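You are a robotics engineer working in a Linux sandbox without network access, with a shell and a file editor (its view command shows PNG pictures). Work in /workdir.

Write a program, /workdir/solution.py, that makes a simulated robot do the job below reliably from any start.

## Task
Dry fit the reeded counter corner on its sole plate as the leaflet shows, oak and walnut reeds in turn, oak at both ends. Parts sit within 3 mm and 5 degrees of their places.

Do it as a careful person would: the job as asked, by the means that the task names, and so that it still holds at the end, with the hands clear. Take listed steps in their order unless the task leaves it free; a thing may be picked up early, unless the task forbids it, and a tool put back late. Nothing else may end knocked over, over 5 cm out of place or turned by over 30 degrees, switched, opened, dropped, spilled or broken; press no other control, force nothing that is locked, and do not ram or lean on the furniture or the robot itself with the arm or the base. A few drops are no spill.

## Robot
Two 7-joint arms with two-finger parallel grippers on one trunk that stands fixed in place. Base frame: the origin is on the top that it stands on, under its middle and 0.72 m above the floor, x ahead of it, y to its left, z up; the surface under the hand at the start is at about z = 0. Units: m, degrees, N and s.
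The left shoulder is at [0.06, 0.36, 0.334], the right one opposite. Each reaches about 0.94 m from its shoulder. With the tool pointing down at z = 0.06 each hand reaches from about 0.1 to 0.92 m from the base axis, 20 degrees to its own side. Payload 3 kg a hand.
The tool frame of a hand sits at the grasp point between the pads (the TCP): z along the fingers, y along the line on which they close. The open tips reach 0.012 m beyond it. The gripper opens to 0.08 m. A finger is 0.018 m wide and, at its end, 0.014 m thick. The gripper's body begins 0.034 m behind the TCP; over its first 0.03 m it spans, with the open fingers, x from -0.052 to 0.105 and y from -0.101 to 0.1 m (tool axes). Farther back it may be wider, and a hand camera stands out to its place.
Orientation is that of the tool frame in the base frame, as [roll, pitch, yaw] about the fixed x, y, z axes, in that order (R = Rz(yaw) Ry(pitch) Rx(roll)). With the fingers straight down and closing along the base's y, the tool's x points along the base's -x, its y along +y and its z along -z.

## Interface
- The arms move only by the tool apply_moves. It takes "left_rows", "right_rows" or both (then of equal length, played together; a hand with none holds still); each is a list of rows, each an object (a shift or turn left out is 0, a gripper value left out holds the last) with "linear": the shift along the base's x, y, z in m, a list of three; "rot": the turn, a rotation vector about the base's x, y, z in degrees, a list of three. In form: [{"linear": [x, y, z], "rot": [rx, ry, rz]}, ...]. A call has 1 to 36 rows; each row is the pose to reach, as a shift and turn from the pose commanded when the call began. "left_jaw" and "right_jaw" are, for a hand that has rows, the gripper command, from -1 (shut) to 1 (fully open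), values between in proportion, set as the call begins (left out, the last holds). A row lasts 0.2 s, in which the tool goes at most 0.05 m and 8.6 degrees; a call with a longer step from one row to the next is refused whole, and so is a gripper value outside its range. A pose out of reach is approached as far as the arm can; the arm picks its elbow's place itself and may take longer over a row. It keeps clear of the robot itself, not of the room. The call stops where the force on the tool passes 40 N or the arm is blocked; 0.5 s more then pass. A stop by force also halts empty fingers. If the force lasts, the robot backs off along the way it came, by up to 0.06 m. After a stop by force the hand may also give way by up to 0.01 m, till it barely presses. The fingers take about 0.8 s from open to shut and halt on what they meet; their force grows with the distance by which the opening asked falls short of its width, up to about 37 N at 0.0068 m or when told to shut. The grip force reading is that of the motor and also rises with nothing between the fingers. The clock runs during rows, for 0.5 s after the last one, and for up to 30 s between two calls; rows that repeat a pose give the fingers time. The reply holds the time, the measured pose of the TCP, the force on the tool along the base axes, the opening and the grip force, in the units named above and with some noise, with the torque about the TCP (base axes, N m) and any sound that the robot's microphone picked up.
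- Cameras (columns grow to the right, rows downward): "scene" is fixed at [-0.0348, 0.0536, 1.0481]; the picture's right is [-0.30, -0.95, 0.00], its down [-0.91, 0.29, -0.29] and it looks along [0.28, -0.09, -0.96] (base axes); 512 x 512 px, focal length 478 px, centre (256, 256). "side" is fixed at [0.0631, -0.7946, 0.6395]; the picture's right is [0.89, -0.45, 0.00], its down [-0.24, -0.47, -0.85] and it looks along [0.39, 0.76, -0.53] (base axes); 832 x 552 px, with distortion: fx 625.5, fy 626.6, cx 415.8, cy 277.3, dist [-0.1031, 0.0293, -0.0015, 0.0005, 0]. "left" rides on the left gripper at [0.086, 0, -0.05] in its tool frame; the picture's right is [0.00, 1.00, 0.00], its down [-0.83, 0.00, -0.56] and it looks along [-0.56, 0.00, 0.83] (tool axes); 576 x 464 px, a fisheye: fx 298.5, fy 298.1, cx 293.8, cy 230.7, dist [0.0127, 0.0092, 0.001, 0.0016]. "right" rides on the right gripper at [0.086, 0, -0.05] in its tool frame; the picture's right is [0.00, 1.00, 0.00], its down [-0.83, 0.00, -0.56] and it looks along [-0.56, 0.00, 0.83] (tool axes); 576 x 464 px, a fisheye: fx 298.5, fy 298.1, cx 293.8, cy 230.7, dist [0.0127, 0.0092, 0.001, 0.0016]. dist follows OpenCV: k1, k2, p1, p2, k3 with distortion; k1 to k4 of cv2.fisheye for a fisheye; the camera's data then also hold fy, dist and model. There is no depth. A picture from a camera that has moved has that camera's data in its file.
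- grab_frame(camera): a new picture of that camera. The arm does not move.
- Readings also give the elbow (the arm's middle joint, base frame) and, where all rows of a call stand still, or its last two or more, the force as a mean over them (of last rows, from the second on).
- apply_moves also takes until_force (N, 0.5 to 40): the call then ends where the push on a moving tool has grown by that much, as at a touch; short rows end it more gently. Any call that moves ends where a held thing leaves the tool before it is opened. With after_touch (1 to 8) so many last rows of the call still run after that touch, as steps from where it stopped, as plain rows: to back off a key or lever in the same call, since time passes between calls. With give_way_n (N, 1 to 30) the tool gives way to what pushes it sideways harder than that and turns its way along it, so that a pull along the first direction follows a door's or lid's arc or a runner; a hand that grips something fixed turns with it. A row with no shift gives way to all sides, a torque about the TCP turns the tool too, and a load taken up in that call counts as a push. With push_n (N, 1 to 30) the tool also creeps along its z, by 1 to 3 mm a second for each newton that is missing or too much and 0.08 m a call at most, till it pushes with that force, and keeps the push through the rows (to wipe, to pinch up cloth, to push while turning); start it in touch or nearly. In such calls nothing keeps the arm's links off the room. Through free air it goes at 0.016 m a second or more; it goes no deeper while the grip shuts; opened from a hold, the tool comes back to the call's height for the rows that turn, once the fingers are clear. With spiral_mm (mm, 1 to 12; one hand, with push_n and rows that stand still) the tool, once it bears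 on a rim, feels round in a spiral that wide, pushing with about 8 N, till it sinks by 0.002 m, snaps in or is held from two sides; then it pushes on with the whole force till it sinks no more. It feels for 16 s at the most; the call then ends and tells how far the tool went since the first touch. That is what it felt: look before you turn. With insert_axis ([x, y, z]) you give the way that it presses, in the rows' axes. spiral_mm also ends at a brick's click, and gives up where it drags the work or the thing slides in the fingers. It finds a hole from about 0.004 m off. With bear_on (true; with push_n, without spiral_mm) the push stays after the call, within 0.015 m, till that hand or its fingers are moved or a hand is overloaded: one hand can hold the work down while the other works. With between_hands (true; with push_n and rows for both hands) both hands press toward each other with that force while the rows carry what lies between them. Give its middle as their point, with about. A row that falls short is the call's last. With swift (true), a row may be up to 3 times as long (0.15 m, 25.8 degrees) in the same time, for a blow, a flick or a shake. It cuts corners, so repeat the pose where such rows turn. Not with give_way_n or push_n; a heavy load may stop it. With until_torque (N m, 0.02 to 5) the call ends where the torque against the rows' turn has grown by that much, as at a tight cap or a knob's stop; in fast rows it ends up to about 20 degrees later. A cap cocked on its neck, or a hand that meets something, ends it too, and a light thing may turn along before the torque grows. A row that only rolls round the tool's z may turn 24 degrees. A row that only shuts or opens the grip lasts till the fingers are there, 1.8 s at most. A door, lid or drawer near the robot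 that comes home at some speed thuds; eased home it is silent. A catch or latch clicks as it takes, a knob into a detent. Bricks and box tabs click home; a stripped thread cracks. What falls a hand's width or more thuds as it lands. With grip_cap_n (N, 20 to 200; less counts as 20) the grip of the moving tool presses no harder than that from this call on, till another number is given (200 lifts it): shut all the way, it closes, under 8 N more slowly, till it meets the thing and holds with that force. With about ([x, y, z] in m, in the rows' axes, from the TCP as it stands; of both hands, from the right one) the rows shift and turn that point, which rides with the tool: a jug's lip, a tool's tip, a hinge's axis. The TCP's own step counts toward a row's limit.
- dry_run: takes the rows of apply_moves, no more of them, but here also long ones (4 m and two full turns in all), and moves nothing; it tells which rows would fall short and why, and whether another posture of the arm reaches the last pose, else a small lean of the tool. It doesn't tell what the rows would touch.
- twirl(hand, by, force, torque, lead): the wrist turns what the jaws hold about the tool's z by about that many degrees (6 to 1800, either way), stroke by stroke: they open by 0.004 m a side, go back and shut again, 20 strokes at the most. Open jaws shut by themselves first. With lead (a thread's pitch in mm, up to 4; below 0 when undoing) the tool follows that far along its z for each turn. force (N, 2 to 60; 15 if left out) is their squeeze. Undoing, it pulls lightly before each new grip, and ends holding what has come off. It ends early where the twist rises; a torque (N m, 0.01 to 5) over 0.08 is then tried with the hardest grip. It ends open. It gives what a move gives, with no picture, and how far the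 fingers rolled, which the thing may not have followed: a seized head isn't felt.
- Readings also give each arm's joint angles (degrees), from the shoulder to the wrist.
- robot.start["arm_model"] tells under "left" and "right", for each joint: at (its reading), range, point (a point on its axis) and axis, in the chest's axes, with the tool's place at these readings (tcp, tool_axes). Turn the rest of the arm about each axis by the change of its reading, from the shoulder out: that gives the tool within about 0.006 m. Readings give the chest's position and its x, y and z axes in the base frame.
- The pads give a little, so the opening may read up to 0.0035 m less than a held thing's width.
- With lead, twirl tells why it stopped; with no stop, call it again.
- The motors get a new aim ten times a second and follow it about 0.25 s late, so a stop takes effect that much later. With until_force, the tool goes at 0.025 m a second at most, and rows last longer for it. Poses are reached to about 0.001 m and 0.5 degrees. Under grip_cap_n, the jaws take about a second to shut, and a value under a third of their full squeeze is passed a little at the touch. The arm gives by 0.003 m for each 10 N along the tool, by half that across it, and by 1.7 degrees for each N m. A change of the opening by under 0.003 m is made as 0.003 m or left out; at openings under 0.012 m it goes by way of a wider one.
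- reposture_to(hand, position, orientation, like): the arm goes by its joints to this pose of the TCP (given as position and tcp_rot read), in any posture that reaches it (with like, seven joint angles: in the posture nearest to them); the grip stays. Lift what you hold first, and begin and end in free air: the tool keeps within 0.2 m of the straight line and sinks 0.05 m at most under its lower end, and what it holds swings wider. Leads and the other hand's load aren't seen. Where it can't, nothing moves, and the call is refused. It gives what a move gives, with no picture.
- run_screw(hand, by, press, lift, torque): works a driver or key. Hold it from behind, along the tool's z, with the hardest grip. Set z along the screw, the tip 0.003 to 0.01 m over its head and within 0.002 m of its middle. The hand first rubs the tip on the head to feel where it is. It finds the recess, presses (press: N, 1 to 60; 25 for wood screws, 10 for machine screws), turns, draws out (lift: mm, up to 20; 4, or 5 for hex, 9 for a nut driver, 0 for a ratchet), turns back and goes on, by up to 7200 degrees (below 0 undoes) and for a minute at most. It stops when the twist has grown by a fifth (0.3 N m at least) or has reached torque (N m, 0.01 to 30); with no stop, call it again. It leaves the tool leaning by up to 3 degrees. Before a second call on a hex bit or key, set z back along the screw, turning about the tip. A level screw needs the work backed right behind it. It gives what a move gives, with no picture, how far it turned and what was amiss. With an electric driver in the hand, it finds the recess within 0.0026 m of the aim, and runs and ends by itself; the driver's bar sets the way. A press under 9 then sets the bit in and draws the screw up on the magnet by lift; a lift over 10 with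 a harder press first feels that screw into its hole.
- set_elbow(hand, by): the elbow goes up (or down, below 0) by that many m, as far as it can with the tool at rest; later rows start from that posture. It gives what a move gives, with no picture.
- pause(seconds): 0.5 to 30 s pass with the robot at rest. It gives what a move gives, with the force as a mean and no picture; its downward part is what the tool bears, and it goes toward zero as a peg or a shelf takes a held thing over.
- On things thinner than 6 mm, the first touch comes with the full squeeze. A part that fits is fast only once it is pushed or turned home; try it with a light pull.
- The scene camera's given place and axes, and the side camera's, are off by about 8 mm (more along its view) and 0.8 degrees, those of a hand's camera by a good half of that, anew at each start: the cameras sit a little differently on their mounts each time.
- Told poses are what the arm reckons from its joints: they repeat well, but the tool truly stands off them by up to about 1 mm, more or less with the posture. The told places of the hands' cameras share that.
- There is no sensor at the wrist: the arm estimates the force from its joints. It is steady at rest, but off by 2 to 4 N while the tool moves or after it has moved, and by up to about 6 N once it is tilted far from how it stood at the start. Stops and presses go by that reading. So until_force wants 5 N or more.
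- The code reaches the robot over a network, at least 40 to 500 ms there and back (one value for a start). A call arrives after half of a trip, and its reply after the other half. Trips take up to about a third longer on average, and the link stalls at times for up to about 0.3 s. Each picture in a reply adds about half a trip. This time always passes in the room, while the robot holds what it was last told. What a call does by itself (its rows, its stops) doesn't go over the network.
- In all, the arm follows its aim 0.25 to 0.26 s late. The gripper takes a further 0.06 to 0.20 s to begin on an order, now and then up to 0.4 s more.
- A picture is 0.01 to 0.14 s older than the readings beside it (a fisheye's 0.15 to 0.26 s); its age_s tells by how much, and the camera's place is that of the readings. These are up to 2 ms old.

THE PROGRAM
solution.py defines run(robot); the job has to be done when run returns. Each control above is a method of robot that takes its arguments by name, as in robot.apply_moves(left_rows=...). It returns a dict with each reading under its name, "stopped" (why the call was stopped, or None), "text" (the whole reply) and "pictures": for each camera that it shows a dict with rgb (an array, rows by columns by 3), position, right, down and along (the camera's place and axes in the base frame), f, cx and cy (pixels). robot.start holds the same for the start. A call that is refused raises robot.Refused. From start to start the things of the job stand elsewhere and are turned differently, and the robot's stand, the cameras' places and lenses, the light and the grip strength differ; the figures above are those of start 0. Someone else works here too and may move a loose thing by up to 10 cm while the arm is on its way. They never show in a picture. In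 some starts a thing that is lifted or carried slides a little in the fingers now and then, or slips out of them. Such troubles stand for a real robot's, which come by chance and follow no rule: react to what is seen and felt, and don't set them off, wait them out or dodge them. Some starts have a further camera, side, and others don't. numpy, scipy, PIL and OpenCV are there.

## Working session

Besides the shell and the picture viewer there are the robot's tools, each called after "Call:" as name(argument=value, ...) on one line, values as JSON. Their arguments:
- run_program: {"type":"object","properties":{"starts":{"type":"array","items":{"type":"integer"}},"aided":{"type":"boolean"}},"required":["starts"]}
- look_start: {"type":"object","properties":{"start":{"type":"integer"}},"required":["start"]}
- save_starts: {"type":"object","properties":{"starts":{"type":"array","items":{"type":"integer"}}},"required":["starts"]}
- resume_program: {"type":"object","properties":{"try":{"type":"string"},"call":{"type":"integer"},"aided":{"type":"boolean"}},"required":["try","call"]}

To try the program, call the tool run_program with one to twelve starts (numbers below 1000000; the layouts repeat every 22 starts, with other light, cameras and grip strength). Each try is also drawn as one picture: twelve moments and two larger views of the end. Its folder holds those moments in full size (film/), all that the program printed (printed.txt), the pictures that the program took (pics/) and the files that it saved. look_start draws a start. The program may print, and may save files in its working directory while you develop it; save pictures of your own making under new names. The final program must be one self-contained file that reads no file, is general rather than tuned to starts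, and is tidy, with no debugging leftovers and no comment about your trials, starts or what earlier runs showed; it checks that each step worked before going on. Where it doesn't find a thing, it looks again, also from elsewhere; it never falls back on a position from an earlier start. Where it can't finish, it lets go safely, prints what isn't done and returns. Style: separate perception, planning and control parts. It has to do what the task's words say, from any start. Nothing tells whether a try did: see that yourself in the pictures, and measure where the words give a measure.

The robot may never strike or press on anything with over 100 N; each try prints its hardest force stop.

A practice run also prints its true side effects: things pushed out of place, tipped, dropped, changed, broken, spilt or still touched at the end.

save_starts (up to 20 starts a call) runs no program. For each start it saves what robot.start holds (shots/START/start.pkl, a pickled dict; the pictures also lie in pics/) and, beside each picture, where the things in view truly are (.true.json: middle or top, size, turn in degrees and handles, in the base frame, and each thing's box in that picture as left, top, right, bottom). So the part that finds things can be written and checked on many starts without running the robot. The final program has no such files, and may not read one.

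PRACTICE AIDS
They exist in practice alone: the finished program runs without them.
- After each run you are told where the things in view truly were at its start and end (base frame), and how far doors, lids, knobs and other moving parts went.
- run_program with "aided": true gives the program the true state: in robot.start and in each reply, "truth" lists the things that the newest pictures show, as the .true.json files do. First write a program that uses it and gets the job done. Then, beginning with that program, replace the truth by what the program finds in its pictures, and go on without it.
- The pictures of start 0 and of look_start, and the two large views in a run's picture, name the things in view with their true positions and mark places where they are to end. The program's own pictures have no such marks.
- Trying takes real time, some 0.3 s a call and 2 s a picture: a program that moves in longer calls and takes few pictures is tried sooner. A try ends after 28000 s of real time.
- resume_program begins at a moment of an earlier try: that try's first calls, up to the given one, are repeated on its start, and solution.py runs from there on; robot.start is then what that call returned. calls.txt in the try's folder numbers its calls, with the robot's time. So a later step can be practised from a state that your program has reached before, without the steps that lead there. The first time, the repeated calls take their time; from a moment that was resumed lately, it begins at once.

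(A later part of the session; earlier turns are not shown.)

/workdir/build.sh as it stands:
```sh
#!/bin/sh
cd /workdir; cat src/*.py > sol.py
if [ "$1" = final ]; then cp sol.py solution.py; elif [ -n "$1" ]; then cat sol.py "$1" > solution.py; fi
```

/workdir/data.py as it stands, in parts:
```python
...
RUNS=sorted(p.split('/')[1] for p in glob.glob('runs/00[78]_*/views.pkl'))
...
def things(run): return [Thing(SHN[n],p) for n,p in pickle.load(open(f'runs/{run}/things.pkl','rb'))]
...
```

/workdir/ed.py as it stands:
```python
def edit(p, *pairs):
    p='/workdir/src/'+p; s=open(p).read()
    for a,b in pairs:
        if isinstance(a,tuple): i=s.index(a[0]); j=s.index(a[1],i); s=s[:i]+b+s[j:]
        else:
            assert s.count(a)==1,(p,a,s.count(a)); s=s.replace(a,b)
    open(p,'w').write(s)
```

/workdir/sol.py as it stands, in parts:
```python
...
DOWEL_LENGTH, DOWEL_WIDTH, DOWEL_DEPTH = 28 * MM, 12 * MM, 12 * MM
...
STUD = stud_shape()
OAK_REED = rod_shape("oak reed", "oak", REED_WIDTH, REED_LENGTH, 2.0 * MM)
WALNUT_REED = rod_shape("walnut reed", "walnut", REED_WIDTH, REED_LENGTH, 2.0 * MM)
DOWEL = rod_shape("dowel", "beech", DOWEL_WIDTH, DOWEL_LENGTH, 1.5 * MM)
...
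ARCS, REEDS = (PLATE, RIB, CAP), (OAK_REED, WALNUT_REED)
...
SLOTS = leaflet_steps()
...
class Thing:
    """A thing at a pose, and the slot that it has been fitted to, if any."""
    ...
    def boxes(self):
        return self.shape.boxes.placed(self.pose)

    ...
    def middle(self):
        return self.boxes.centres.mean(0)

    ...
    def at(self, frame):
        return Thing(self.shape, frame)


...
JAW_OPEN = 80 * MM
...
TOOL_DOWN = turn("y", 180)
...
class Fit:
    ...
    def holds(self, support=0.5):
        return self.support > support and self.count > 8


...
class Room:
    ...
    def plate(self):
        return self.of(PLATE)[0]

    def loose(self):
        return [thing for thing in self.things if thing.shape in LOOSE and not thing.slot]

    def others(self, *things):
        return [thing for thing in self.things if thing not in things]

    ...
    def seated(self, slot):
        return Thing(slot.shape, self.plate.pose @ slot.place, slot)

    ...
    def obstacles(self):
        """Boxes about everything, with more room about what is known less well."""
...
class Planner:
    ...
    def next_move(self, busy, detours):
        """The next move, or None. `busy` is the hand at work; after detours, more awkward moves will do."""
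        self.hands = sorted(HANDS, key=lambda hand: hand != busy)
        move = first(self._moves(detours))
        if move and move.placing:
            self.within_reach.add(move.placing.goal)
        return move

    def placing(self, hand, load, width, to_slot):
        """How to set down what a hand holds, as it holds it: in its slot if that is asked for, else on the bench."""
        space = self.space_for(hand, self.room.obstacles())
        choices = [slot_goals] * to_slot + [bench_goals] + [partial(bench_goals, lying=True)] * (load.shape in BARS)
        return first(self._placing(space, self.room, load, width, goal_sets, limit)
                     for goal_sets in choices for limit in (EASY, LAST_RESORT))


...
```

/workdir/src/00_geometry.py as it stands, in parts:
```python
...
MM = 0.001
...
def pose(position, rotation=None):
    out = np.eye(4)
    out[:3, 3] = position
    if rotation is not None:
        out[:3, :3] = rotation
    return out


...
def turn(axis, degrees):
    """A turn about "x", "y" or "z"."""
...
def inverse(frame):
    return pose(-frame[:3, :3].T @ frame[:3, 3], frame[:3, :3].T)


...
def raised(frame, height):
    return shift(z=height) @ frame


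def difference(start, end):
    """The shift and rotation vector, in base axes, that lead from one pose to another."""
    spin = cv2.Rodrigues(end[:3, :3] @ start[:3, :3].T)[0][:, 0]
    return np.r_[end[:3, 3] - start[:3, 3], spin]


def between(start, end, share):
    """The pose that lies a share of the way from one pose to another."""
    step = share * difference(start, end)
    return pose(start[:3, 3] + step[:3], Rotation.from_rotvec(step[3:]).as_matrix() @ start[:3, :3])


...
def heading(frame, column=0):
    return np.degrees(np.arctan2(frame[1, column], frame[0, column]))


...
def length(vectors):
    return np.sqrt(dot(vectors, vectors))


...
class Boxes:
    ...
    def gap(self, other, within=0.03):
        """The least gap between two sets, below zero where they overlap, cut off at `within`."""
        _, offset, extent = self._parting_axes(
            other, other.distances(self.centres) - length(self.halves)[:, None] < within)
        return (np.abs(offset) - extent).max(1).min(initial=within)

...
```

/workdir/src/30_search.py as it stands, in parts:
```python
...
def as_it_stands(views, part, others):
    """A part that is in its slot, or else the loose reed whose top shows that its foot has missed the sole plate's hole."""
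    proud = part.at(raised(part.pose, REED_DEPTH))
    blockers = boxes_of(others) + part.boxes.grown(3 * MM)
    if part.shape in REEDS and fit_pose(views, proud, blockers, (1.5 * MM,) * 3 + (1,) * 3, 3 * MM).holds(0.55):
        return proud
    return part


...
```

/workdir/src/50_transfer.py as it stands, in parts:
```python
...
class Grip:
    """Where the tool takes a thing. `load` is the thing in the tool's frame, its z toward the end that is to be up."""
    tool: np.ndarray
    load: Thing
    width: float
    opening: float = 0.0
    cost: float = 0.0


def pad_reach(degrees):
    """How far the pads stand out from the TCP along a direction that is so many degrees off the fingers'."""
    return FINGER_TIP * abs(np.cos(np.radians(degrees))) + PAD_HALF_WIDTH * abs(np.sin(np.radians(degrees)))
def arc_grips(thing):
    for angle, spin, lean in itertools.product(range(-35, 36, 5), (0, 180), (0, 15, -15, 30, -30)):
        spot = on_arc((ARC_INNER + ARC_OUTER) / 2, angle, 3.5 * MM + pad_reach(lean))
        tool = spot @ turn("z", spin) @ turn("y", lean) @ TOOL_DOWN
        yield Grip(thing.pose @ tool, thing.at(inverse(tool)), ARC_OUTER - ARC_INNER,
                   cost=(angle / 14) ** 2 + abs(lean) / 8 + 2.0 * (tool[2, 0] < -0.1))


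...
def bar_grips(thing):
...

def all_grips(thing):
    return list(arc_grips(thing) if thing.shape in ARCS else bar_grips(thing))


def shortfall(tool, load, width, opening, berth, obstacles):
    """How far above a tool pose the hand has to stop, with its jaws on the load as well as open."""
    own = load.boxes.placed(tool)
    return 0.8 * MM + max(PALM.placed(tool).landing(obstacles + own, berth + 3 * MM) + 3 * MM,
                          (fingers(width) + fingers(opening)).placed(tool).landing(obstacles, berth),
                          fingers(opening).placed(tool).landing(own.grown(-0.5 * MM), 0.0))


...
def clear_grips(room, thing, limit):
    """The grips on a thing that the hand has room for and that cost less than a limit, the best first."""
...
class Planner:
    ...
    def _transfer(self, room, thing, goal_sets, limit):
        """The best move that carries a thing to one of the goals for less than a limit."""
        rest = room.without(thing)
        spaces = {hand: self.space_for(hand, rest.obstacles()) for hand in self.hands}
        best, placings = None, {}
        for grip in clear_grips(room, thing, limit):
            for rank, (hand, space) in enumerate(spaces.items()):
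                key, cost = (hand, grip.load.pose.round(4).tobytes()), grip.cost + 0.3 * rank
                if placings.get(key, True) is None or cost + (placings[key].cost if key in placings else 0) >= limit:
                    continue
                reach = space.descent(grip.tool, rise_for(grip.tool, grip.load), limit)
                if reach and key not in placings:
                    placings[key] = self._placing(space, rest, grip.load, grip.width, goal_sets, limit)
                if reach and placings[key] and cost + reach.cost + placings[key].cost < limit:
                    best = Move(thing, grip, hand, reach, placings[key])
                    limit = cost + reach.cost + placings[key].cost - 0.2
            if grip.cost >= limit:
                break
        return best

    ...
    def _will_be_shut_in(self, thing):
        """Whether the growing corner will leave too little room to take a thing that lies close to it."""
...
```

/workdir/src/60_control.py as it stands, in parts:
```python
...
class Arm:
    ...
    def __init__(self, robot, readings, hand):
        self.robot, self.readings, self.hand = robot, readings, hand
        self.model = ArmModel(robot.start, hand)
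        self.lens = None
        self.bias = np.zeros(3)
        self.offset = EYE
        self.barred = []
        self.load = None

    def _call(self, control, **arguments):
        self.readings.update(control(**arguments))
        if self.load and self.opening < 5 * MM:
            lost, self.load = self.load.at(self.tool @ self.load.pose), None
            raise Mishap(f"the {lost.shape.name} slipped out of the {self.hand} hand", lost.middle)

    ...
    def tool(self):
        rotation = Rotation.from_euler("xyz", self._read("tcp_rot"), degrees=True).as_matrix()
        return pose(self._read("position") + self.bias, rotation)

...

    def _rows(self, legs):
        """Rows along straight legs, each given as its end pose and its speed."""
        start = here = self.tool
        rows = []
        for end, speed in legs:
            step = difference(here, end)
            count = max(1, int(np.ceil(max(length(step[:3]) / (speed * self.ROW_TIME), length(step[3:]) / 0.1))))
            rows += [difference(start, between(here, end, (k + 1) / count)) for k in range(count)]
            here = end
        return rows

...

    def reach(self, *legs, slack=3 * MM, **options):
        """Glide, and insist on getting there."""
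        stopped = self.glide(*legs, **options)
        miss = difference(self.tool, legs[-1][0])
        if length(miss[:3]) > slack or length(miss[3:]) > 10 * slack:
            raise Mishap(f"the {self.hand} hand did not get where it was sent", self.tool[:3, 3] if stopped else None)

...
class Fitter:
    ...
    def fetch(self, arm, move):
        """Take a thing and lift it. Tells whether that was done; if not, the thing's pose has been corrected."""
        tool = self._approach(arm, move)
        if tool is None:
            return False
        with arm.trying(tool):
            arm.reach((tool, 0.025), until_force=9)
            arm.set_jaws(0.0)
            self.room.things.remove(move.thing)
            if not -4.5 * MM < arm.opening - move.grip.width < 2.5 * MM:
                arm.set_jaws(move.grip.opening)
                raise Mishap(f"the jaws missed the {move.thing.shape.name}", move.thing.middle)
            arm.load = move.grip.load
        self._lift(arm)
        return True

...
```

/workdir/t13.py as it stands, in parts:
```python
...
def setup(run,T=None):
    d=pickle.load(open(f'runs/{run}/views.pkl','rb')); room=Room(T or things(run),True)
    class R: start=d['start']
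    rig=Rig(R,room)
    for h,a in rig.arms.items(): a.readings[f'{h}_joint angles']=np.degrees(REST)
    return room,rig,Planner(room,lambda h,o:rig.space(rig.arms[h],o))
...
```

```bash
cd /workdir && python3 - <<'E'
from ed import edit
edit('30_search.py',("3 * MM).holds(0.55):\n        return proud","3 * MM).holds(0.75):\n        return proud"))
edit('60_control.py',
("        self.load = None\n\n    def _call(self, control, **arguments):\n","        self.load = None\n        self.pressing = None\n\n    def _call(self, control, **arguments):\n        self.pressing = None\n"),
(("    def _rows(self, legs):","    def reach("),'''    def _rows(self, start, legs):
        """Rows along straight legs, each given as its end pose and its speed."""
        here, rows = start, []
        for end, speed in legs:
            step = difference(here, end)
            count = max(1, int(np.ceil(max(length(step[:3]) / (speed * self.ROW_TIME), length(step[3:]) / 0.1))))
            rows += [difference(start, between(here, end, (k + 1) / count)) for k in range(count)]
            here = end
        return rows

    def glide(self, *legs, opening=None, wait=0, **options):
        """Set the jaws, wait so many rows, then move in straight lines. Tells whether the move was stopped.

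        Rows count from the pose last commanded, which lies beyond the tool while it is pressing on something.
        """
        start = self.tool if self.pressing is None else self.pressing
        rows = [np.zeros(6)] * wait + self._rows(start, legs)
        rows = [rows[k] for k in np.linspace(len(rows) - 1, 0, min(len(rows), self.MOST_ROWS - 1)).astype(int)[::-1]]
        options[f"{self.hand}_rows"] = [{"linear": row[:3].tolist(), "rot": np.degrees(row[3:]).tolist()}
                                        for row in rows + rows[-1:]]
        if opening is not None:
            options[f"{self.hand}_jaw"] = float(np.clip(2 * opening / JAW_OPEN - 1, -1, 1))
        self._call(self.robot.apply_moves, **options)
        stopped, end = bool(self.readings["stopped"]), legs[-1][0] if legs else start
        if not stopped and ("until_force" in options or not legs) and 2 * MM < self.tool[2, 3] - end[2, 3] < 12 * MM:
            self.pressing = end
        return stopped

'''))
E
./build.sh; cat > t27.py <<'E'
# drop coverage of the planner: python3 t27.py KIND N SEED
from t13 import *
kind,N,seed=sys.argv[1],int(sys.argv[2]),int(sys.argv[3]); rng=np.random.default_rng(seed)
shape={'dowel':DOWEL,'reed':WALNUT_REED,'oak':OAK_REED,'stud':STUD}[kind]
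only=[int(a) for a in sys.argv[4:]]
def scene():
    run=RUNS[rng.integers(len(RUNS))]; room,rig,P=setup(run)
    slots=[k for k,s in enumerate(SLOTS) if s.shape is shape]; upto=slots[rng.integers(len(slots))]
    for s in SLOTS[:upto]:
        t=min((t for t in room.loose() if t.shape is s.shape),key=lambda t:length(t.middle-room.plate.middle)); room.things.remove(t); room.things.append(room.seated(s))
    for t in room.loose():   # things near the plate would have been parked
        if t.shape is not shape and t.shape not in REEDS and t.boxes.gap(room.plate.boxes,0.06)<0.06: room.things.remove(t)
    mine=[t for t in room.loose() if t.shape is shape]; src=mine[rng.integers(len(mine))]
    for t in mine:
        if t is src or shape not in REEDS: room.things.remove(t)
    dst=room.seated(SLOTS[upto]).middle
    while True:
        p=src.middle+rng.uniform()*(dst-src.middle)+rng.normal(0,0.05,3); p[2]=shape.size[1]/2
        t=Thing(shape,pose(p)@turn('z',rng.uniform(0,360))@turn('x',90))
        if t.boxes.gap(room.obstacles())>0.001 and p[0]>0.08: break
    room.things.append(t); return run,room,P,t
bad=0
for n in range(N):
    run,room,P,t=scene()
    if only and n not in only: continue
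    hist=[]; t0=time.time(); d0=t.boxes.gap(room.plate.boxes,0.3); rel=inverse(room.plate.pose)@t.pose
    for t2 in room.loose():
        if t2.shape is shape and t2 is not t: t2.slot=True
    room.open_slots_=room.open_slots
    for det in range(6):
        m=P.next_move('left',det)
        if not m: hist.append('STUCK'); bad+=1; break
        room.things.remove(m.thing); goal=m.placing.goal if m.placing else m.thing.at(m.slide@m.thing.pose); room.things.append(goal)
        hist.append('%s%s%.0f'%('' if m.thing.shape is shape else m.thing.shape.name[:3]+':','slot' if goal.slot else ('lay' if goal.lying else 'park') if m.placing else 'drag',m.grip.cost+m.reach.cost))
        if goal.slot and goal.shape is shape: break
    else: hist.append('LOOP'); bad+=1
    if len(hist)>1 or hist[0]=='STUCK':
        r=length(rel[:2,3]); print(n,run[4:],'gap %.0f r %.0f at %.0f axis %.0f'%(d0*1e3,r*1e3,np.degrees(np.arctan2(rel[1,3],rel[0,3])),np.degrees(np.arccos(abs(rel[:2,2]@rel[:2,3])/r))),hist,'%.0fs'%(time.time()-t0),flush=True)
print(kind,'bad',bad,'of',N)
E
sed -i 's/t2.slot=True/t2.slot=Slot(shape,EYE,0,0,RIB)/' t27.py
(OMP_NUM_THREADS=1 timeout 560 python3 t27.py dowel 40 0 > o1.txt 2>&1 & OMP_NUM_THREADS=1 timeout 560 python3 t27.py reed 40 0 > o2.txt 2>&1; wait); cat o1.txt o2.txt | cut -c1-160
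```

```text
0 start7 gap 213 r 259 at 109 axis 19 ['STUCK'] 4s
2 start5 gap 67 r 53 at -24 axis 1 ['cap:park8', 'slot1'] 4s
4 start20 gap 27 r 94 at -5 axis 1 ['STUCK'] 11s
5 start5 gap 265 r 434 at 73 axis 56 ['lay3', 'cap:park8', 'slot1'] 12s
7 start0 gap 272 r 344 at 101 axis 35 ['STUCK'] 3s
8 start20 gap 33 r 109 at 62 axis 10 ['STUCK'] 11s
10 start11 gap 51 r 156 at 70 axis 6 ['STUCK'] 10s
11 start20 gap 25 r 148 at 60 axis 4 ['STUCK'] 11s
12 start19 gap 217 r 128 at 180 axis 67 ['STUCK'] 4s
16 start19 gap 3 r 119 at -9 axis 60 ['STUCK'] 13s
18 start8 gap 9 r 217 at -20 axis 19 ['STUCK'] 14s
19 start7 gap 72 r 53 at 35 axis 77 ['STUCK'] 11s
20 start20 gap 103 r 243 at 73 axis 42 ['STUCK'] 9s
23 start14 gap 98 r 314 at 50 axis 71 ['STUCK'] 10s
24 start5 gap 240 r 445 at 78 axis 61 ['cap:park8', 'cap:park0', 'slot1'] 10s
25 start8 gap 10 r 219 at 37 axis 16 ['STUCK'] 14s
28 start5 gap 31 r 89 at 32 axis 15 ['cap:park8', 'slot2'] 5s
29 start20 gap 9 r 119 at 40 axis 90 ['STUCK'] 11s
30 start5 gap 300 r 489 at 88 axis 76 ['cap:park8', 'slot6'] 4s
31 start12 gap 38 r 89 at -15 axis 85 ['STUCK'] 11s
32 start12 gap 15 r 224 at -10 axis 26 ['STUCK'] 10s
33 start5 gap 12 r 114 at 4 axis 80 ['cap:park8', 'STUCK'] 14s
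34 start1 gap 10 r 179 at 50 axis 10 ['STUCK'] 14s
35 start20 gap 11 r 218 at 6 axis 42 ['STUCK'] 13s
36 start8 gap 27 r 93 at 19 axis 20 ['drag0', 'slot1'] 6s
38 start12 gap 7 r 213 at 17 axis 46 ['STUCK'] 14s
39 start7 gap 42 r 252 at 31 axis 28 ['STUCK'] 12s
dowel bad 21 of 40
0 start7 gap 6 r 142 at -64 axis 56 ['park6', 'slot0'] 4s
4 start8 gap 6 r 252 at -24 axis 15 ['lay4', 'slot2'] 4s
5 start1 gap 10 r 131 at -55 axis 2 ['STUCK'] 17s
6 start20 gap 2 r 207 at -14 axis 84 ['STUCK'] 88s
7 start11 gap 44 r 171 at -70 axis 49 ['drag0', 'lay2', 'slot1'] 15s
10 start0 gap 13 r 259 at -31 axis 3 ['lay4', 'slot2'] 3s
11 start12 gap 72 r 187 at -76 axis 14 ['lay6', 'slot1'] 4s
15 start8 gap 38 r 56 at -8 axis 65 ['STUCK'] 15s
21 start7 gap 18 r 224 at -50 axis 21 ['STUCK'] 13s
22 start7 gap 35 r 86 at -49 axis 59 ['STUCK'] 12s
23 start0 gap 17 r 163 at -65 axis 21 ['lay4', 'slot2'] 3s
26 start18 gap 4 r 250 at -47 axis 16 ['cap:drag0', 'slot3'] 6s
28 start5 gap 24 r 82 at -7 axis 84 ['cap:park8', 'STUCK'] 18s
29 start14 gap 10 r 230 at -39 axis 57 ['STUCK'] 15s
31 start18 gap 43 r 252 at -65 axis 53 ['cap:drag0', 'lay3', 'park5', 'slot0'] 34s
32 start12 gap 137 r 359 at -75 axis 55 ['park2', 'slot0'] 5s
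34 start8 gap 24 r 272 at -11 axis 20 ['lay2', 'slot2'] 3s
35 start18 gap 73 r 284 at -64 axis 8 ['cap:drag0', 'slot2'] 6s
37 start7 gap 73 r 227 at -74 axis 1 ['STUCK'] 14s
38 start12 gap 24 r 229 at -61 axis 82 ['park2', 'slot0'] 5s
reed bad 8 of 40
```

```bash
cd /workdir && python3 - <<'E'
from ed import edit
edit('50_transfer.py',
("""    opening: float = 0.0
    cost: float = 0.0


def pad_reach""","""    opening: float = 0.0
    cost: float = 0.0
    rough: bool = False


def pad_reach"""),
('''`load` is the thing in the tool's frame, its z toward the end that is to be up."""''','''`load` is the thing in the tool's frame, its z toward the end that is to be up.

    A `rough` grip is only good for moving the thing to where there is more room.
    """'''),
(("def all_grips(thing):","def shortfall("),'''def pinches(thing):
    """Rough grips on a lying dowel, endwise or aslant."""
    flat = pose(thing.middle) @ turn("z", heading(thing.pose, 2))
    for spin, lean in itertools.product(range(0, 360, 15), (0, 15, -15, 25, -25, 45)):
        along, across = np.abs([np.sin(np.radians(spin)), np.cos(np.radians(spin))])
        if along > 0.1:
            tool = raised(flat, pad_reach(lean) + 2.2 * MM - DOWEL_WIDTH / 2) @ turn("z", spin) @ turn("y", lean) @ TOOL_DOWN
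            load = thing.at(inverse(tool) @ flat @ turn("y", 90))
            yield Grip(tool, load, along * DOWEL_LENGTH + across * DOWEL_WIDTH, cost=4 + 2 * across + abs(lean) / 15, rough=True)


def all_grips(thing):
    if thing.shape in ARCS:
        return list(arc_grips(thing))
    return list(bar_grips(thing)) + list(pinches(thing) if thing.shape is DOWEL and thing.lying else ())


'''),
("""        for grip in clear_grips(room, thing, limit):
            for rank""","""        for grip in clear_grips(room, thing, limit):
            if grip.rough and goal_sets is slot_goals:
                continue
            for rank"""))
edit('60_control.py',
("""            if not -4.5 * MM < arm.opening - move.grip.width < 2.5 * MM:
""","""            least = move.thing.shape.size[1] if move.grip.rough else move.grip.width
            if not least - 4.5 * MM < arm.opening < move.grip.width + 2.5 * MM:
"""))
E
./build.sh; cat >> t27.py <<'E'
E
python3 - <<'E'
s=open('/workdir/t27.py').read()
s=s.replace("    if len(hist)>1 or hist[0]=='STUCK':\n","""    if hist[-1]=='STUCK':
        t=[x for x in room.loose() if x.shape is shape][0]
        near=min(room.others(t,room.plate,*[x for x in room.things if x.slot]),key=lambda o:t.boxes.gap(o.boxes,0.2))
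        hist+=[t.middle[:2].round(2).tolist(),near.shape.name,round(t.boxes.gap(near.boxes,.2)*1e3),'grips',len(list(clear_grips(room,t,15)))]
    if len(hist)>1:
""").replace("    room.open_slots_=room.open_slots\n","").replace("if t.shape is not shape and t.shape not in REEDS and t.boxes.gap(room.plate.boxes,0.06)<0.06:","if t.shape is not shape and t.shape not in REEDS and P._will_be_shut_in(t):")
open('/workdir/t27.py','w').write(s)
E
(OMP_NUM_THREADS=1 timeout 560 python3 t27.py dowel 40 0 > o1.txt 2>&1 & OMP_NUM_THREADS=1 timeout 560 python3 t27.py reed 50 1 > o2.txt 2>&1; wait); cat o1.txt o2.txt | cut -c1-160 | tr -d "',"
```

```text
0 start7 gap 213 r 259 at 109 axis 19 [lay5 slot1] 8s
4 start20 gap 27 r 94 at -5 axis 1 [STUCK [0.34 -0.14] rack 54 grips 0] 33s
7 start0 gap 272 r 344 at 101 axis 35 [lay7 slot1] 9s
8 start20 gap 33 r 109 at 62 axis 10 [lay6 slot1] 4s
10 start11 gap 51 r 156 at 70 axis 6 [STUCK [0.38 -0.1] rack 3 grips 0] 23s
11 start20 gap 25 r 148 at 60 axis 4 [STUCK [0.36 -0.28] rack 14 grips 0] 22s
12 start19 gap 217 r 128 at 180 axis 67 [lay7 slot1] 3s
16 start19 gap 3 r 119 at -9 axis 60 [STUCK [0.32 -0.13] rack 117 grips 0] 28s
18 start8 gap 9 r 217 at -20 axis 19 [STUCK [0.23 0.12] rack 144 grips 0] 27s
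19 start7 gap 72 r 53 at 35 axis 77 [lay4 slot1] 2s
20 start20 gap 103 r 243 at 73 axis 42 [STUCK [0.36 -0.38] rack 5 grips 2] 19s
23 start14 gap 98 r 314 at 50 axis 71 [lay5 slot1] 5s
25 start8 gap 10 r 219 at 37 axis 16 [STUCK [0.26 -0.08] cap 25 grips 0] 27s
26 start1 gap 22 r 167 at 57 axis 46 [STUCK [0.29 0.06] rack 31 grips 0] 31s
27 start14 gap 25 r 95 at -17 axis 31 [STUCK [0.34 -0.12] rack 110 grips 0] 37s
31 start8 gap 24 r 232 at 43 axis 17 [cap:park1 slot6] 13s
33 start5 gap 45 r 254 at -5 axis 6 [lay4 slot1] 2s
36 start7 gap 9 r 150 at 55 axis 39 [STUCK [0.3 0.08] rack 27 grips 0] 19s
37 start1 gap 289 r 339 at 110 axis 28 [lay6 slot1] 4s
38 start7 gap 4 r 207 at 28 axis 67 [STUCK [0.2 0.1] cap 107 grips 0] 24s
39 start0 gap 7 r 207 at 21 axis 84 [STUCK [0.24 -0.02] cap 80 grips 0] 26s
dowel bad 12 of 40
1 start8 gap 65 r 311 at 11 axis 1 [lay7 slot2] 11s
3 start8 gap 18 r 121 at -57 axis 24 [STUCK [0.37 0.15] rack 13 grips 0] 17s
5 start8 gap 15 r 122 at -56 axis 35 [STUCK [0.36 0.15] rack 17 grips 0] 19s
6 start0 gap 6 r 129 at -53 axis 29 [STUCK [0.36 0.15] rack 28 grips 0] 17s
7 start19 gap 107 r 324 at -28 axis 74 [drag0 park3 slot1] 8s
17 start0 gap 18 r 223 at -6 axis 86 [STUCK [0.21 0.07] dowel 71 grips 0] 15s
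21 start7 gap 5 r 229 at -18 axis 60 [STUCK [0.16 0.27] rack 134 grips 0] 16s
23 start8 gap 11 r 87 at -41 axis 40 [STUCK [0.37 0.11] rack 20 grips 0] 15s
24 start19 gap 33 r 269 at -2 axis 46 [STUCK [0.16 -0.14] dowel 181 grips 0] 14s
25 start7 gap 24 r 269 at -17 axis 25 [STUCK [0.13 0.28] dowel 156 grips 0] 18s
26 start14 gap 18 r 265 at -16 axis 9 [lay4 slot2] 6s
28 start11 gap 27 r 76 at -9 axis 79 [STUCK [0.36 0.06] rack 81 grips 0] 17s
29 start12 gap 24 r 247 at -39 axis 57 [STUCK [0.19 0.15] rack 130 grips 0] 17s
31 start8 gap 19 r 64 at -39 axis 28 [STUCK [0.38 0.09] rack 19 grips 0] 19s
32 start7 gap 1 r 227 at -53 axis 17 [STUCK [0.25 0.38] rack 73 grips 0] 15s
35 start5 gap 31 r 208 at -69 axis 44 [STUCK [0.36 0.14] rack 4 grips 0] 14s
36 start7 gap 131 r 294 at -69 axis 47 [lay7 slot1] 6s
38 start8 gap 238 r 303 at -119 axis 31 [STUCK [0.58 0.32] rack 7 grips 0] 5s
39 start8 gap 9 r 84 at -11 axis 59 [STUCK [0.35 0.06] rack 37 grips 0] 12s
41 start8 gap 6 r 214 at -28 axis 79 [STUCK [0.24 0.15] rack 126 grips 0] 15s
46 start0 gap 12 r 198 at -64 axis 59 [park4 slot2] 3s
48 start1 gap 35 r 254 at 17 axis 70 [STUCK [0.14 0.13] cap 17 grips 0] 14s
49 start1 gap 20 r 144 at -61 axis 17 [STUCK [0.31 0.33] rack 16 grips 1] 13s
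reed bad 18 of 50
```

```bash
cd /workdir && ls && wc -l src/*.py && cat build.sh dev.sh par.sh
```

```text
build.sh
cam.py
col.pkl
col.py
data.py
dev.sh
ed.py
exp1.py
hook_collect.py
hook_dev.py
kin.py
meas.py
mkpre.py
mon.txt
o1.txt
o2.txt
par.sh
pics
plane.py
pre
probe_lib.py
prof
runs
shots
sol.py
solution.py
solution_dev_bak.py
src
st.py
start0
t1.py
t10.py
t11.py
t12.py
t13.py
t14.py
t15.py
t16.py
t17.py
t18.py
t19.py
t2.py
t20.py
t21.py
t22.py
t23.py
t24.py
t25.py
t26.py
t27.py
t3.py
t4.py
t5.py
t6.py
t7.py
t8.py
t9.py
tr.py
v
   230 src/00_geometry.py
   419 src/10_models.py
   276 src/20_perception.py
   307 src/30_search.py
    80 src/35_room.py
   165 src/40_motion.py
   390 src/50_transfer.py
   493 src/60_control.py
   113 src/70_job.py
  2473 total
#!/bin/sh
cd /workdir; cat src/*.py > sol.py
if [ "$1" = final ]; then cp sol.py solution.py; elif [ -n "$1" ]; then cat sol.py "$1" > solution.py; fi
#!/bin/sh
# dev.sh 'python config line' : build solution.py with the development hook
cd /workdir; ./build.sh; python3 - "$1" <<'PY'
import sys
open('solution.py','w').write(open('sol.py').read()+open('hook_dev.py').read().replace('#CONFIG',sys.argv[1]))
PY
python3 -c "import ast;ast.parse(open('/workdir/solution.py').read())"
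#!/bin/bash
# par.sh script args... : split the args over two processes
export OMP_NUM_THREADS=1 OPENBLAS_NUM_THREADS=1; s=$1; shift; a=("$@"); n=$(( (${#a[@]}+1)/2 ))
timeout ${T:-550} python3 $s "${a[@]:0:n}" > o1.txt 2>&1 & timeout ${T:-550} python3 $s "${a[@]:n}" > o2.txt 2>&1; wait; cat o1.txt o2.txt
```

```bash
cd /workdir && ./build.sh && cat t13.py && (T=1500 nohup ./par.sh t13.py 008_start12 008_start11 007_start19 008_start18 008_start14 007_start1 > t13.out 2>&1 &) ; cat hook_dev.py; ls pre runs
```

```text
from data import *
def setup(run,T=None):
    d=pickle.load(open(f'runs/{run}/views.pkl','rb')); room=Room(T or things(run),True)
    class R: start=d['start']
    rig=Rig(R,room)
    for h,a in rig.arms.items(): a.readings[f'{h}_joint angles']=np.degrees(REST)
    return room,rig,Planner(room,lambda h,o:rig.space(rig.arms[h],o))
def simulate(room,P,name,skip=REEDS):
    busy='left'; print(name,end=': '); T0=time.time(); det=0
    for n in range(34):
        if not room.open_slots(): break
        t0=time.time(); m=P.next_move(busy,det)
        if not m or det>7: print('STUCK '+room.next_slots()[0].shape.name,end=''); break
        room.things.remove(m.thing); busy=m.hand
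        goal=m.placing.goal if m.placing else m.thing.at(m.slide@m.thing.pose); room.things.append(goal); det=0 if goal.slot else det+1
        tot=m.grip.cost+m.reach.cost+(m.placing.cost if m.placing else 0); dt=time.time()-t0
        if tot>1.2 or dt>4 or not goal.slot:
            print('%s%s:%s %.1f/%.1f/%.1f%s%s%s | '%('' if goal.slot else 'PARK ' if m.placing else 'DRAG ',m.thing.shape.name[:4],busy[0],m.grip.cost,m.reach.cost,m.placing.cost if m.placing else 0,' lean%d'%lean_of(m.grip.tool) if lean_of(m.grip.tool)>3 else '',' %.0fs'%dt if dt>4 else '','' if goal.slot else goal.middle.round(2)),end='',flush=True)
    print('%.0fs'%(time.time()-T0),flush=True)
if __name__=='__main__':
  for run in sys.argv[1:] or RUNS:
    room,rig,P=setup(run); simulate(room,P,run)


# ---- development hook ----
import pickle as _pk, time as _tm, os as _os, traceback as _tb, sys as _sys
np.set_printoptions(suppress=True, precision=2, linewidth=200)
_RESUME = None
_STOP = None
_PRELOAD = False
#CONFIG
_N = [0]; _RAW = []; _T0 = _tm.time(); _J = []
_LOG = open('log.txt', 'w')
def _log(*a):
    print('[%d %ds]' % (_N[0], _tm.time() - _T0), *a, file=_LOG, flush=True)
def _mm(frame): 
    t = untwist(frame); return np.r_[t[:3] * 1e3, np.degrees(t[3:])]
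def _dd(a, b, mid=None):
    t = difference(a, b)
    if mid is not None: t[:3] = carry(b @ inverse(a), mid) - mid
    return np.r_[t[:3] * 1e3, np.degrees(t[3:])]
_SH = {s.name: s for s in list(STOCK) + [PLATE]}
def _dump_things(ts): return [(t.shape.name, t.pose, SLOTS.index(t.slot) if t.slot else None) for t in ts]
def _load_things(ts): return [Thing(_SH[n], p, SLOTS[k] if k is not None else None) for n, p, k in ts]
class _Robot:
    def __init__(s, r):
        s.r = r; s.Refused = r.Refused; s.start = dict(r.start)
    def __getattr__(s, name):
        f = getattr(s.r, name)
        def g(**k):
            _N[0] += 1
            try: out = f(**k)
            except s.Refused as e:
                _log('REFUSED', name, str(e)[:200]); raise
            if name == 'apply_moves':
                h = 'left' if 'left_rows' in k else 'right'
                if out['stopped'] or 'until_force' in k or 'push_n' in k or 'short' in out['text']:
                    _log('   move', h, 'F', np.array(out[h + '_ft_force']), 'w %.1f' % (out[h + '_grip_width'] * 1e3), 'z %.1f' % (out[h + '_position'][2] * 1e3), 'stop:', out['stopped'], out['text'][:260] if 'short' in out['text'] else '')
            elif out.get('stopped'): _log('   ', name, 'stop:', out['stopped'])
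            if name == 'grab_frame': s.last = out['pictures'][k['camera']]; s.truth = out.get('truth')
            return out
        return g
def _wrap(owner, name, after):
    f = getattr(owner, name) if not isinstance(owner, dict) else owner[name]
    def g(*a, **k):
        t = _tm.time(); out = f(*a, **k); after(out, _tm.time() - t, *a, **k); return out
    if isinstance(owner, dict): owner[name] = g
    else: setattr(owner, name, g)
def _saw(view, dt, rig, arm):
    tag = _sys._getframe(2).f_code.co_name; view.no = len(_RAW); _RAW.append(1)
    _pk.dump(dict(tag=tag, call=_N[0], hand=arm.hand, rgb=rig.robot.last, opening=arm.opening, robot=(view.robot.frames, view.robot.halves), error=arm.lens.error, bench=arm.lens.bench_colour,
                  things=_dump_things(rig.room.things), load=_dump_things([arm.load] if arm.load else []), truth=rig.robot.truth), open('view%03d.pkl' % view.no, 'wb'))
_wrap(Rig, 'look', _saw)
_wrap(Planner, 'next_move', lambda m, dt, *a: _log('PLAN %.0fs' % dt, m and '%s %s %s -> %s cost %.1f/%.1f/%.1f lean %d open %d' % (m.hand, m.thing.shape.name, m.thing.middle * 1e3, 'drag' if not m.placing else 'slot%d' % SLOTS.index(m.placing.goal.slot) if m.placing.goal.slot else m.placing.goal.middle * 1e3, m.grip.cost, m.reach.cost, m.placing.cost if m.placing else 0, lean_of(m.grip.tool), m.grip.opening * 1e3)))
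_wrap(globals(), 'fit_load', lambda f, dt, v, l: _log('  load v%d' % v.no, _mm(f.pose @ inverse(l.pose)), 'sup %.2f n %d' % (f.support, f.count)))
_wrap(globals(), 'guide_offset', lambda o, dt, v, g, b: _log('  guide', None if o is None else _dd(g.pose, o @ g.pose, g.middle)))
_wrap(globals(), 'examine', lambda f, dt, vs, t, *a: _sys._getframe(2).f_code.co_name in ('_spot', '_check') and _log('  ', _sys._getframe(2).f_code.co_name, t.shape.name, 'v%d' % vs[-1].no, _dd(t.pose, f.pose, t.middle), 'sup %.2f n %d' % (f.support, f.count)))
_wrap(globals(), 'is_seated', lambda f, dt, v, p, b: _log('  seat v%d' % v.no, f))
_wrap(Arm, 'set_jaws', lambda f, dt, a, o: _sys._getframe(2).f_code.co_name == '_sink' and a.opening > .005 and _log('  SINK', a.opening))
_wrap(Scout, '_recount', lambda o, dt, s, *a: _log('RECOUNT %.0fs lacking' % dt, {k.name: s.room.lacking(k) for k in STOCK if s.room.lacking(k)}))
_sw = Arm.swing; _SWINGS = open('swings.pkl', 'wb')
def _sw2(arm, joints):
    e = dict(call=_N[0] + 1, hand=arm.hand, start=arm.joints, goal=joints, other=_J[0].rig.other(arm).joints, ok=False, load=bool(arm.load))
    try:
        e['ok'] = _sw(arm, joints); return e['ok']
    finally:
        if not e['ok']: _log('  SWING failed', np.degrees(joints).round(), np.degrees(arm.joints).round())
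        e['end'] = arm.joints; _pk.dump(e, _SWINGS); _SWINGS.flush()
Arm.swing = _sw2
_mi = Mishap.__init__
def _mi2(s, *a): _mi(s, *a); _log('MISHAP', *a)
Mishap.__init__ = _mi2
_st = Job._step
def _st2(job):
    a = job.rig.arms
    _pk.dump(dict(things=_dump_things(job.room.things), surveyed=job.room.surveyed, tours=job.scout.tours, hand=job.arm.hand, doubt=job.doubt, start={k: v for k, v in job.robot.start.items() if k != 'pictures'},
                  arms={h: (x.lens and {k: v for k, v in x.lens.__dict__.items() if k != 'coarse_rays'}, x.bias, _dump_things([x.load] if x.load else [])) for h, x in a.items()}, offsets={h: x.offset for h, x in a.items()}, readings={k: v for k, v in job.arm.readings.items() if k != 'pictures'}), open('state%d.pkl' % _N[0], 'wb'))
    if _STOP and _STOP(job): job.effort = 999; return
    return _st(job)
Job._step = _st2
def run(robot):
    robot = _Robot(robot)
    if _RESUME:
        d = _pk.load(open('/workdir/runs/%s/state%d.pkl' % _RESUME, 'rb')); _N[0] = _RESUME[1]
        robot.start = {**d['start'], **d['readings'], 'arm_model': d['start']['arm_model']}
    job = Job(robot); _J.append(job)
    if _PRELOAD:
        import glob
        for f in sorted(glob.glob('/workdir/pre/*.pkl')):
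            d = _pk.load(open(f, 'rb'))
            if np.allclose(d['key'], robot.start['pictures']['scene']['position']): _log('preloaded', f); break
        else: d = None
    if _RESUME or _PRELOAD and d:
        job.room.things[:] = _load_things(d['things']); job.room.surveyed = d['surveyed']; job.scout.tours = d['tours']; job.arm = job.rig.arms[d['hand']]; job.doubt = d.get('doubt')
        for h, (lens, bias, load) in d['arms'].items():
            x = job.rig.arms[h]; x.lens = Lens.__new__(Lens); x.lens.__dict__.update(lens); x.lens.coarse_rays = x.lens.rays(np.stack(np.meshgrid(*[np.arange(0, n, 2) for n in x.lens.size]), -1)); x.offset = d.get('offsets', {}).get(h, EYE); x.bias = bias; x.load = first(_load_things(load))
    if _RESUME:
        _g = Arm.glide; _c = [2]
        def _skip(s, *a, **k):
            if _c[0] > 0: _c[0] -= 1; return False
            return _g(s, *a, **k)
        Arm.glide = _skip
    try:
        job.work(); job.withdraw(); job.report()
    except Exception:
        _log(_tb.format_exc()); print(_tb.format_exc()[-600:])
    import resource; _log('END open', len(job.room.open_slots()), 'rss', resource.getrusage(0).ru_maxrss // 1024)
pre:
0.pkl
1.pkl
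14.pkl
3.pkl

runs:
003_start21
004_start21
005_start21
006_start21
007_start0
007_start1
007_start19
008_start11
008_start12
008_start14
008_start18
008_start20
008_start5
008_start7
008_start8
009_start3
010_start3
011_start0
011_start1
011_start14
011_start3
012_start14
013_start0
013_start1
013_start11
013_start12
013_start19
013_start20
013_start3
013_start5
014_start3
015_start1
016_start1
017_start10
017_start13
017_start15
017_start16
017_start17
017_start18
017_start2
017_start4
017_start6
017_start7
017_start8
017_start9
018_start2
019_start2
020_start2
021_start12
022_start12
023_start4
```

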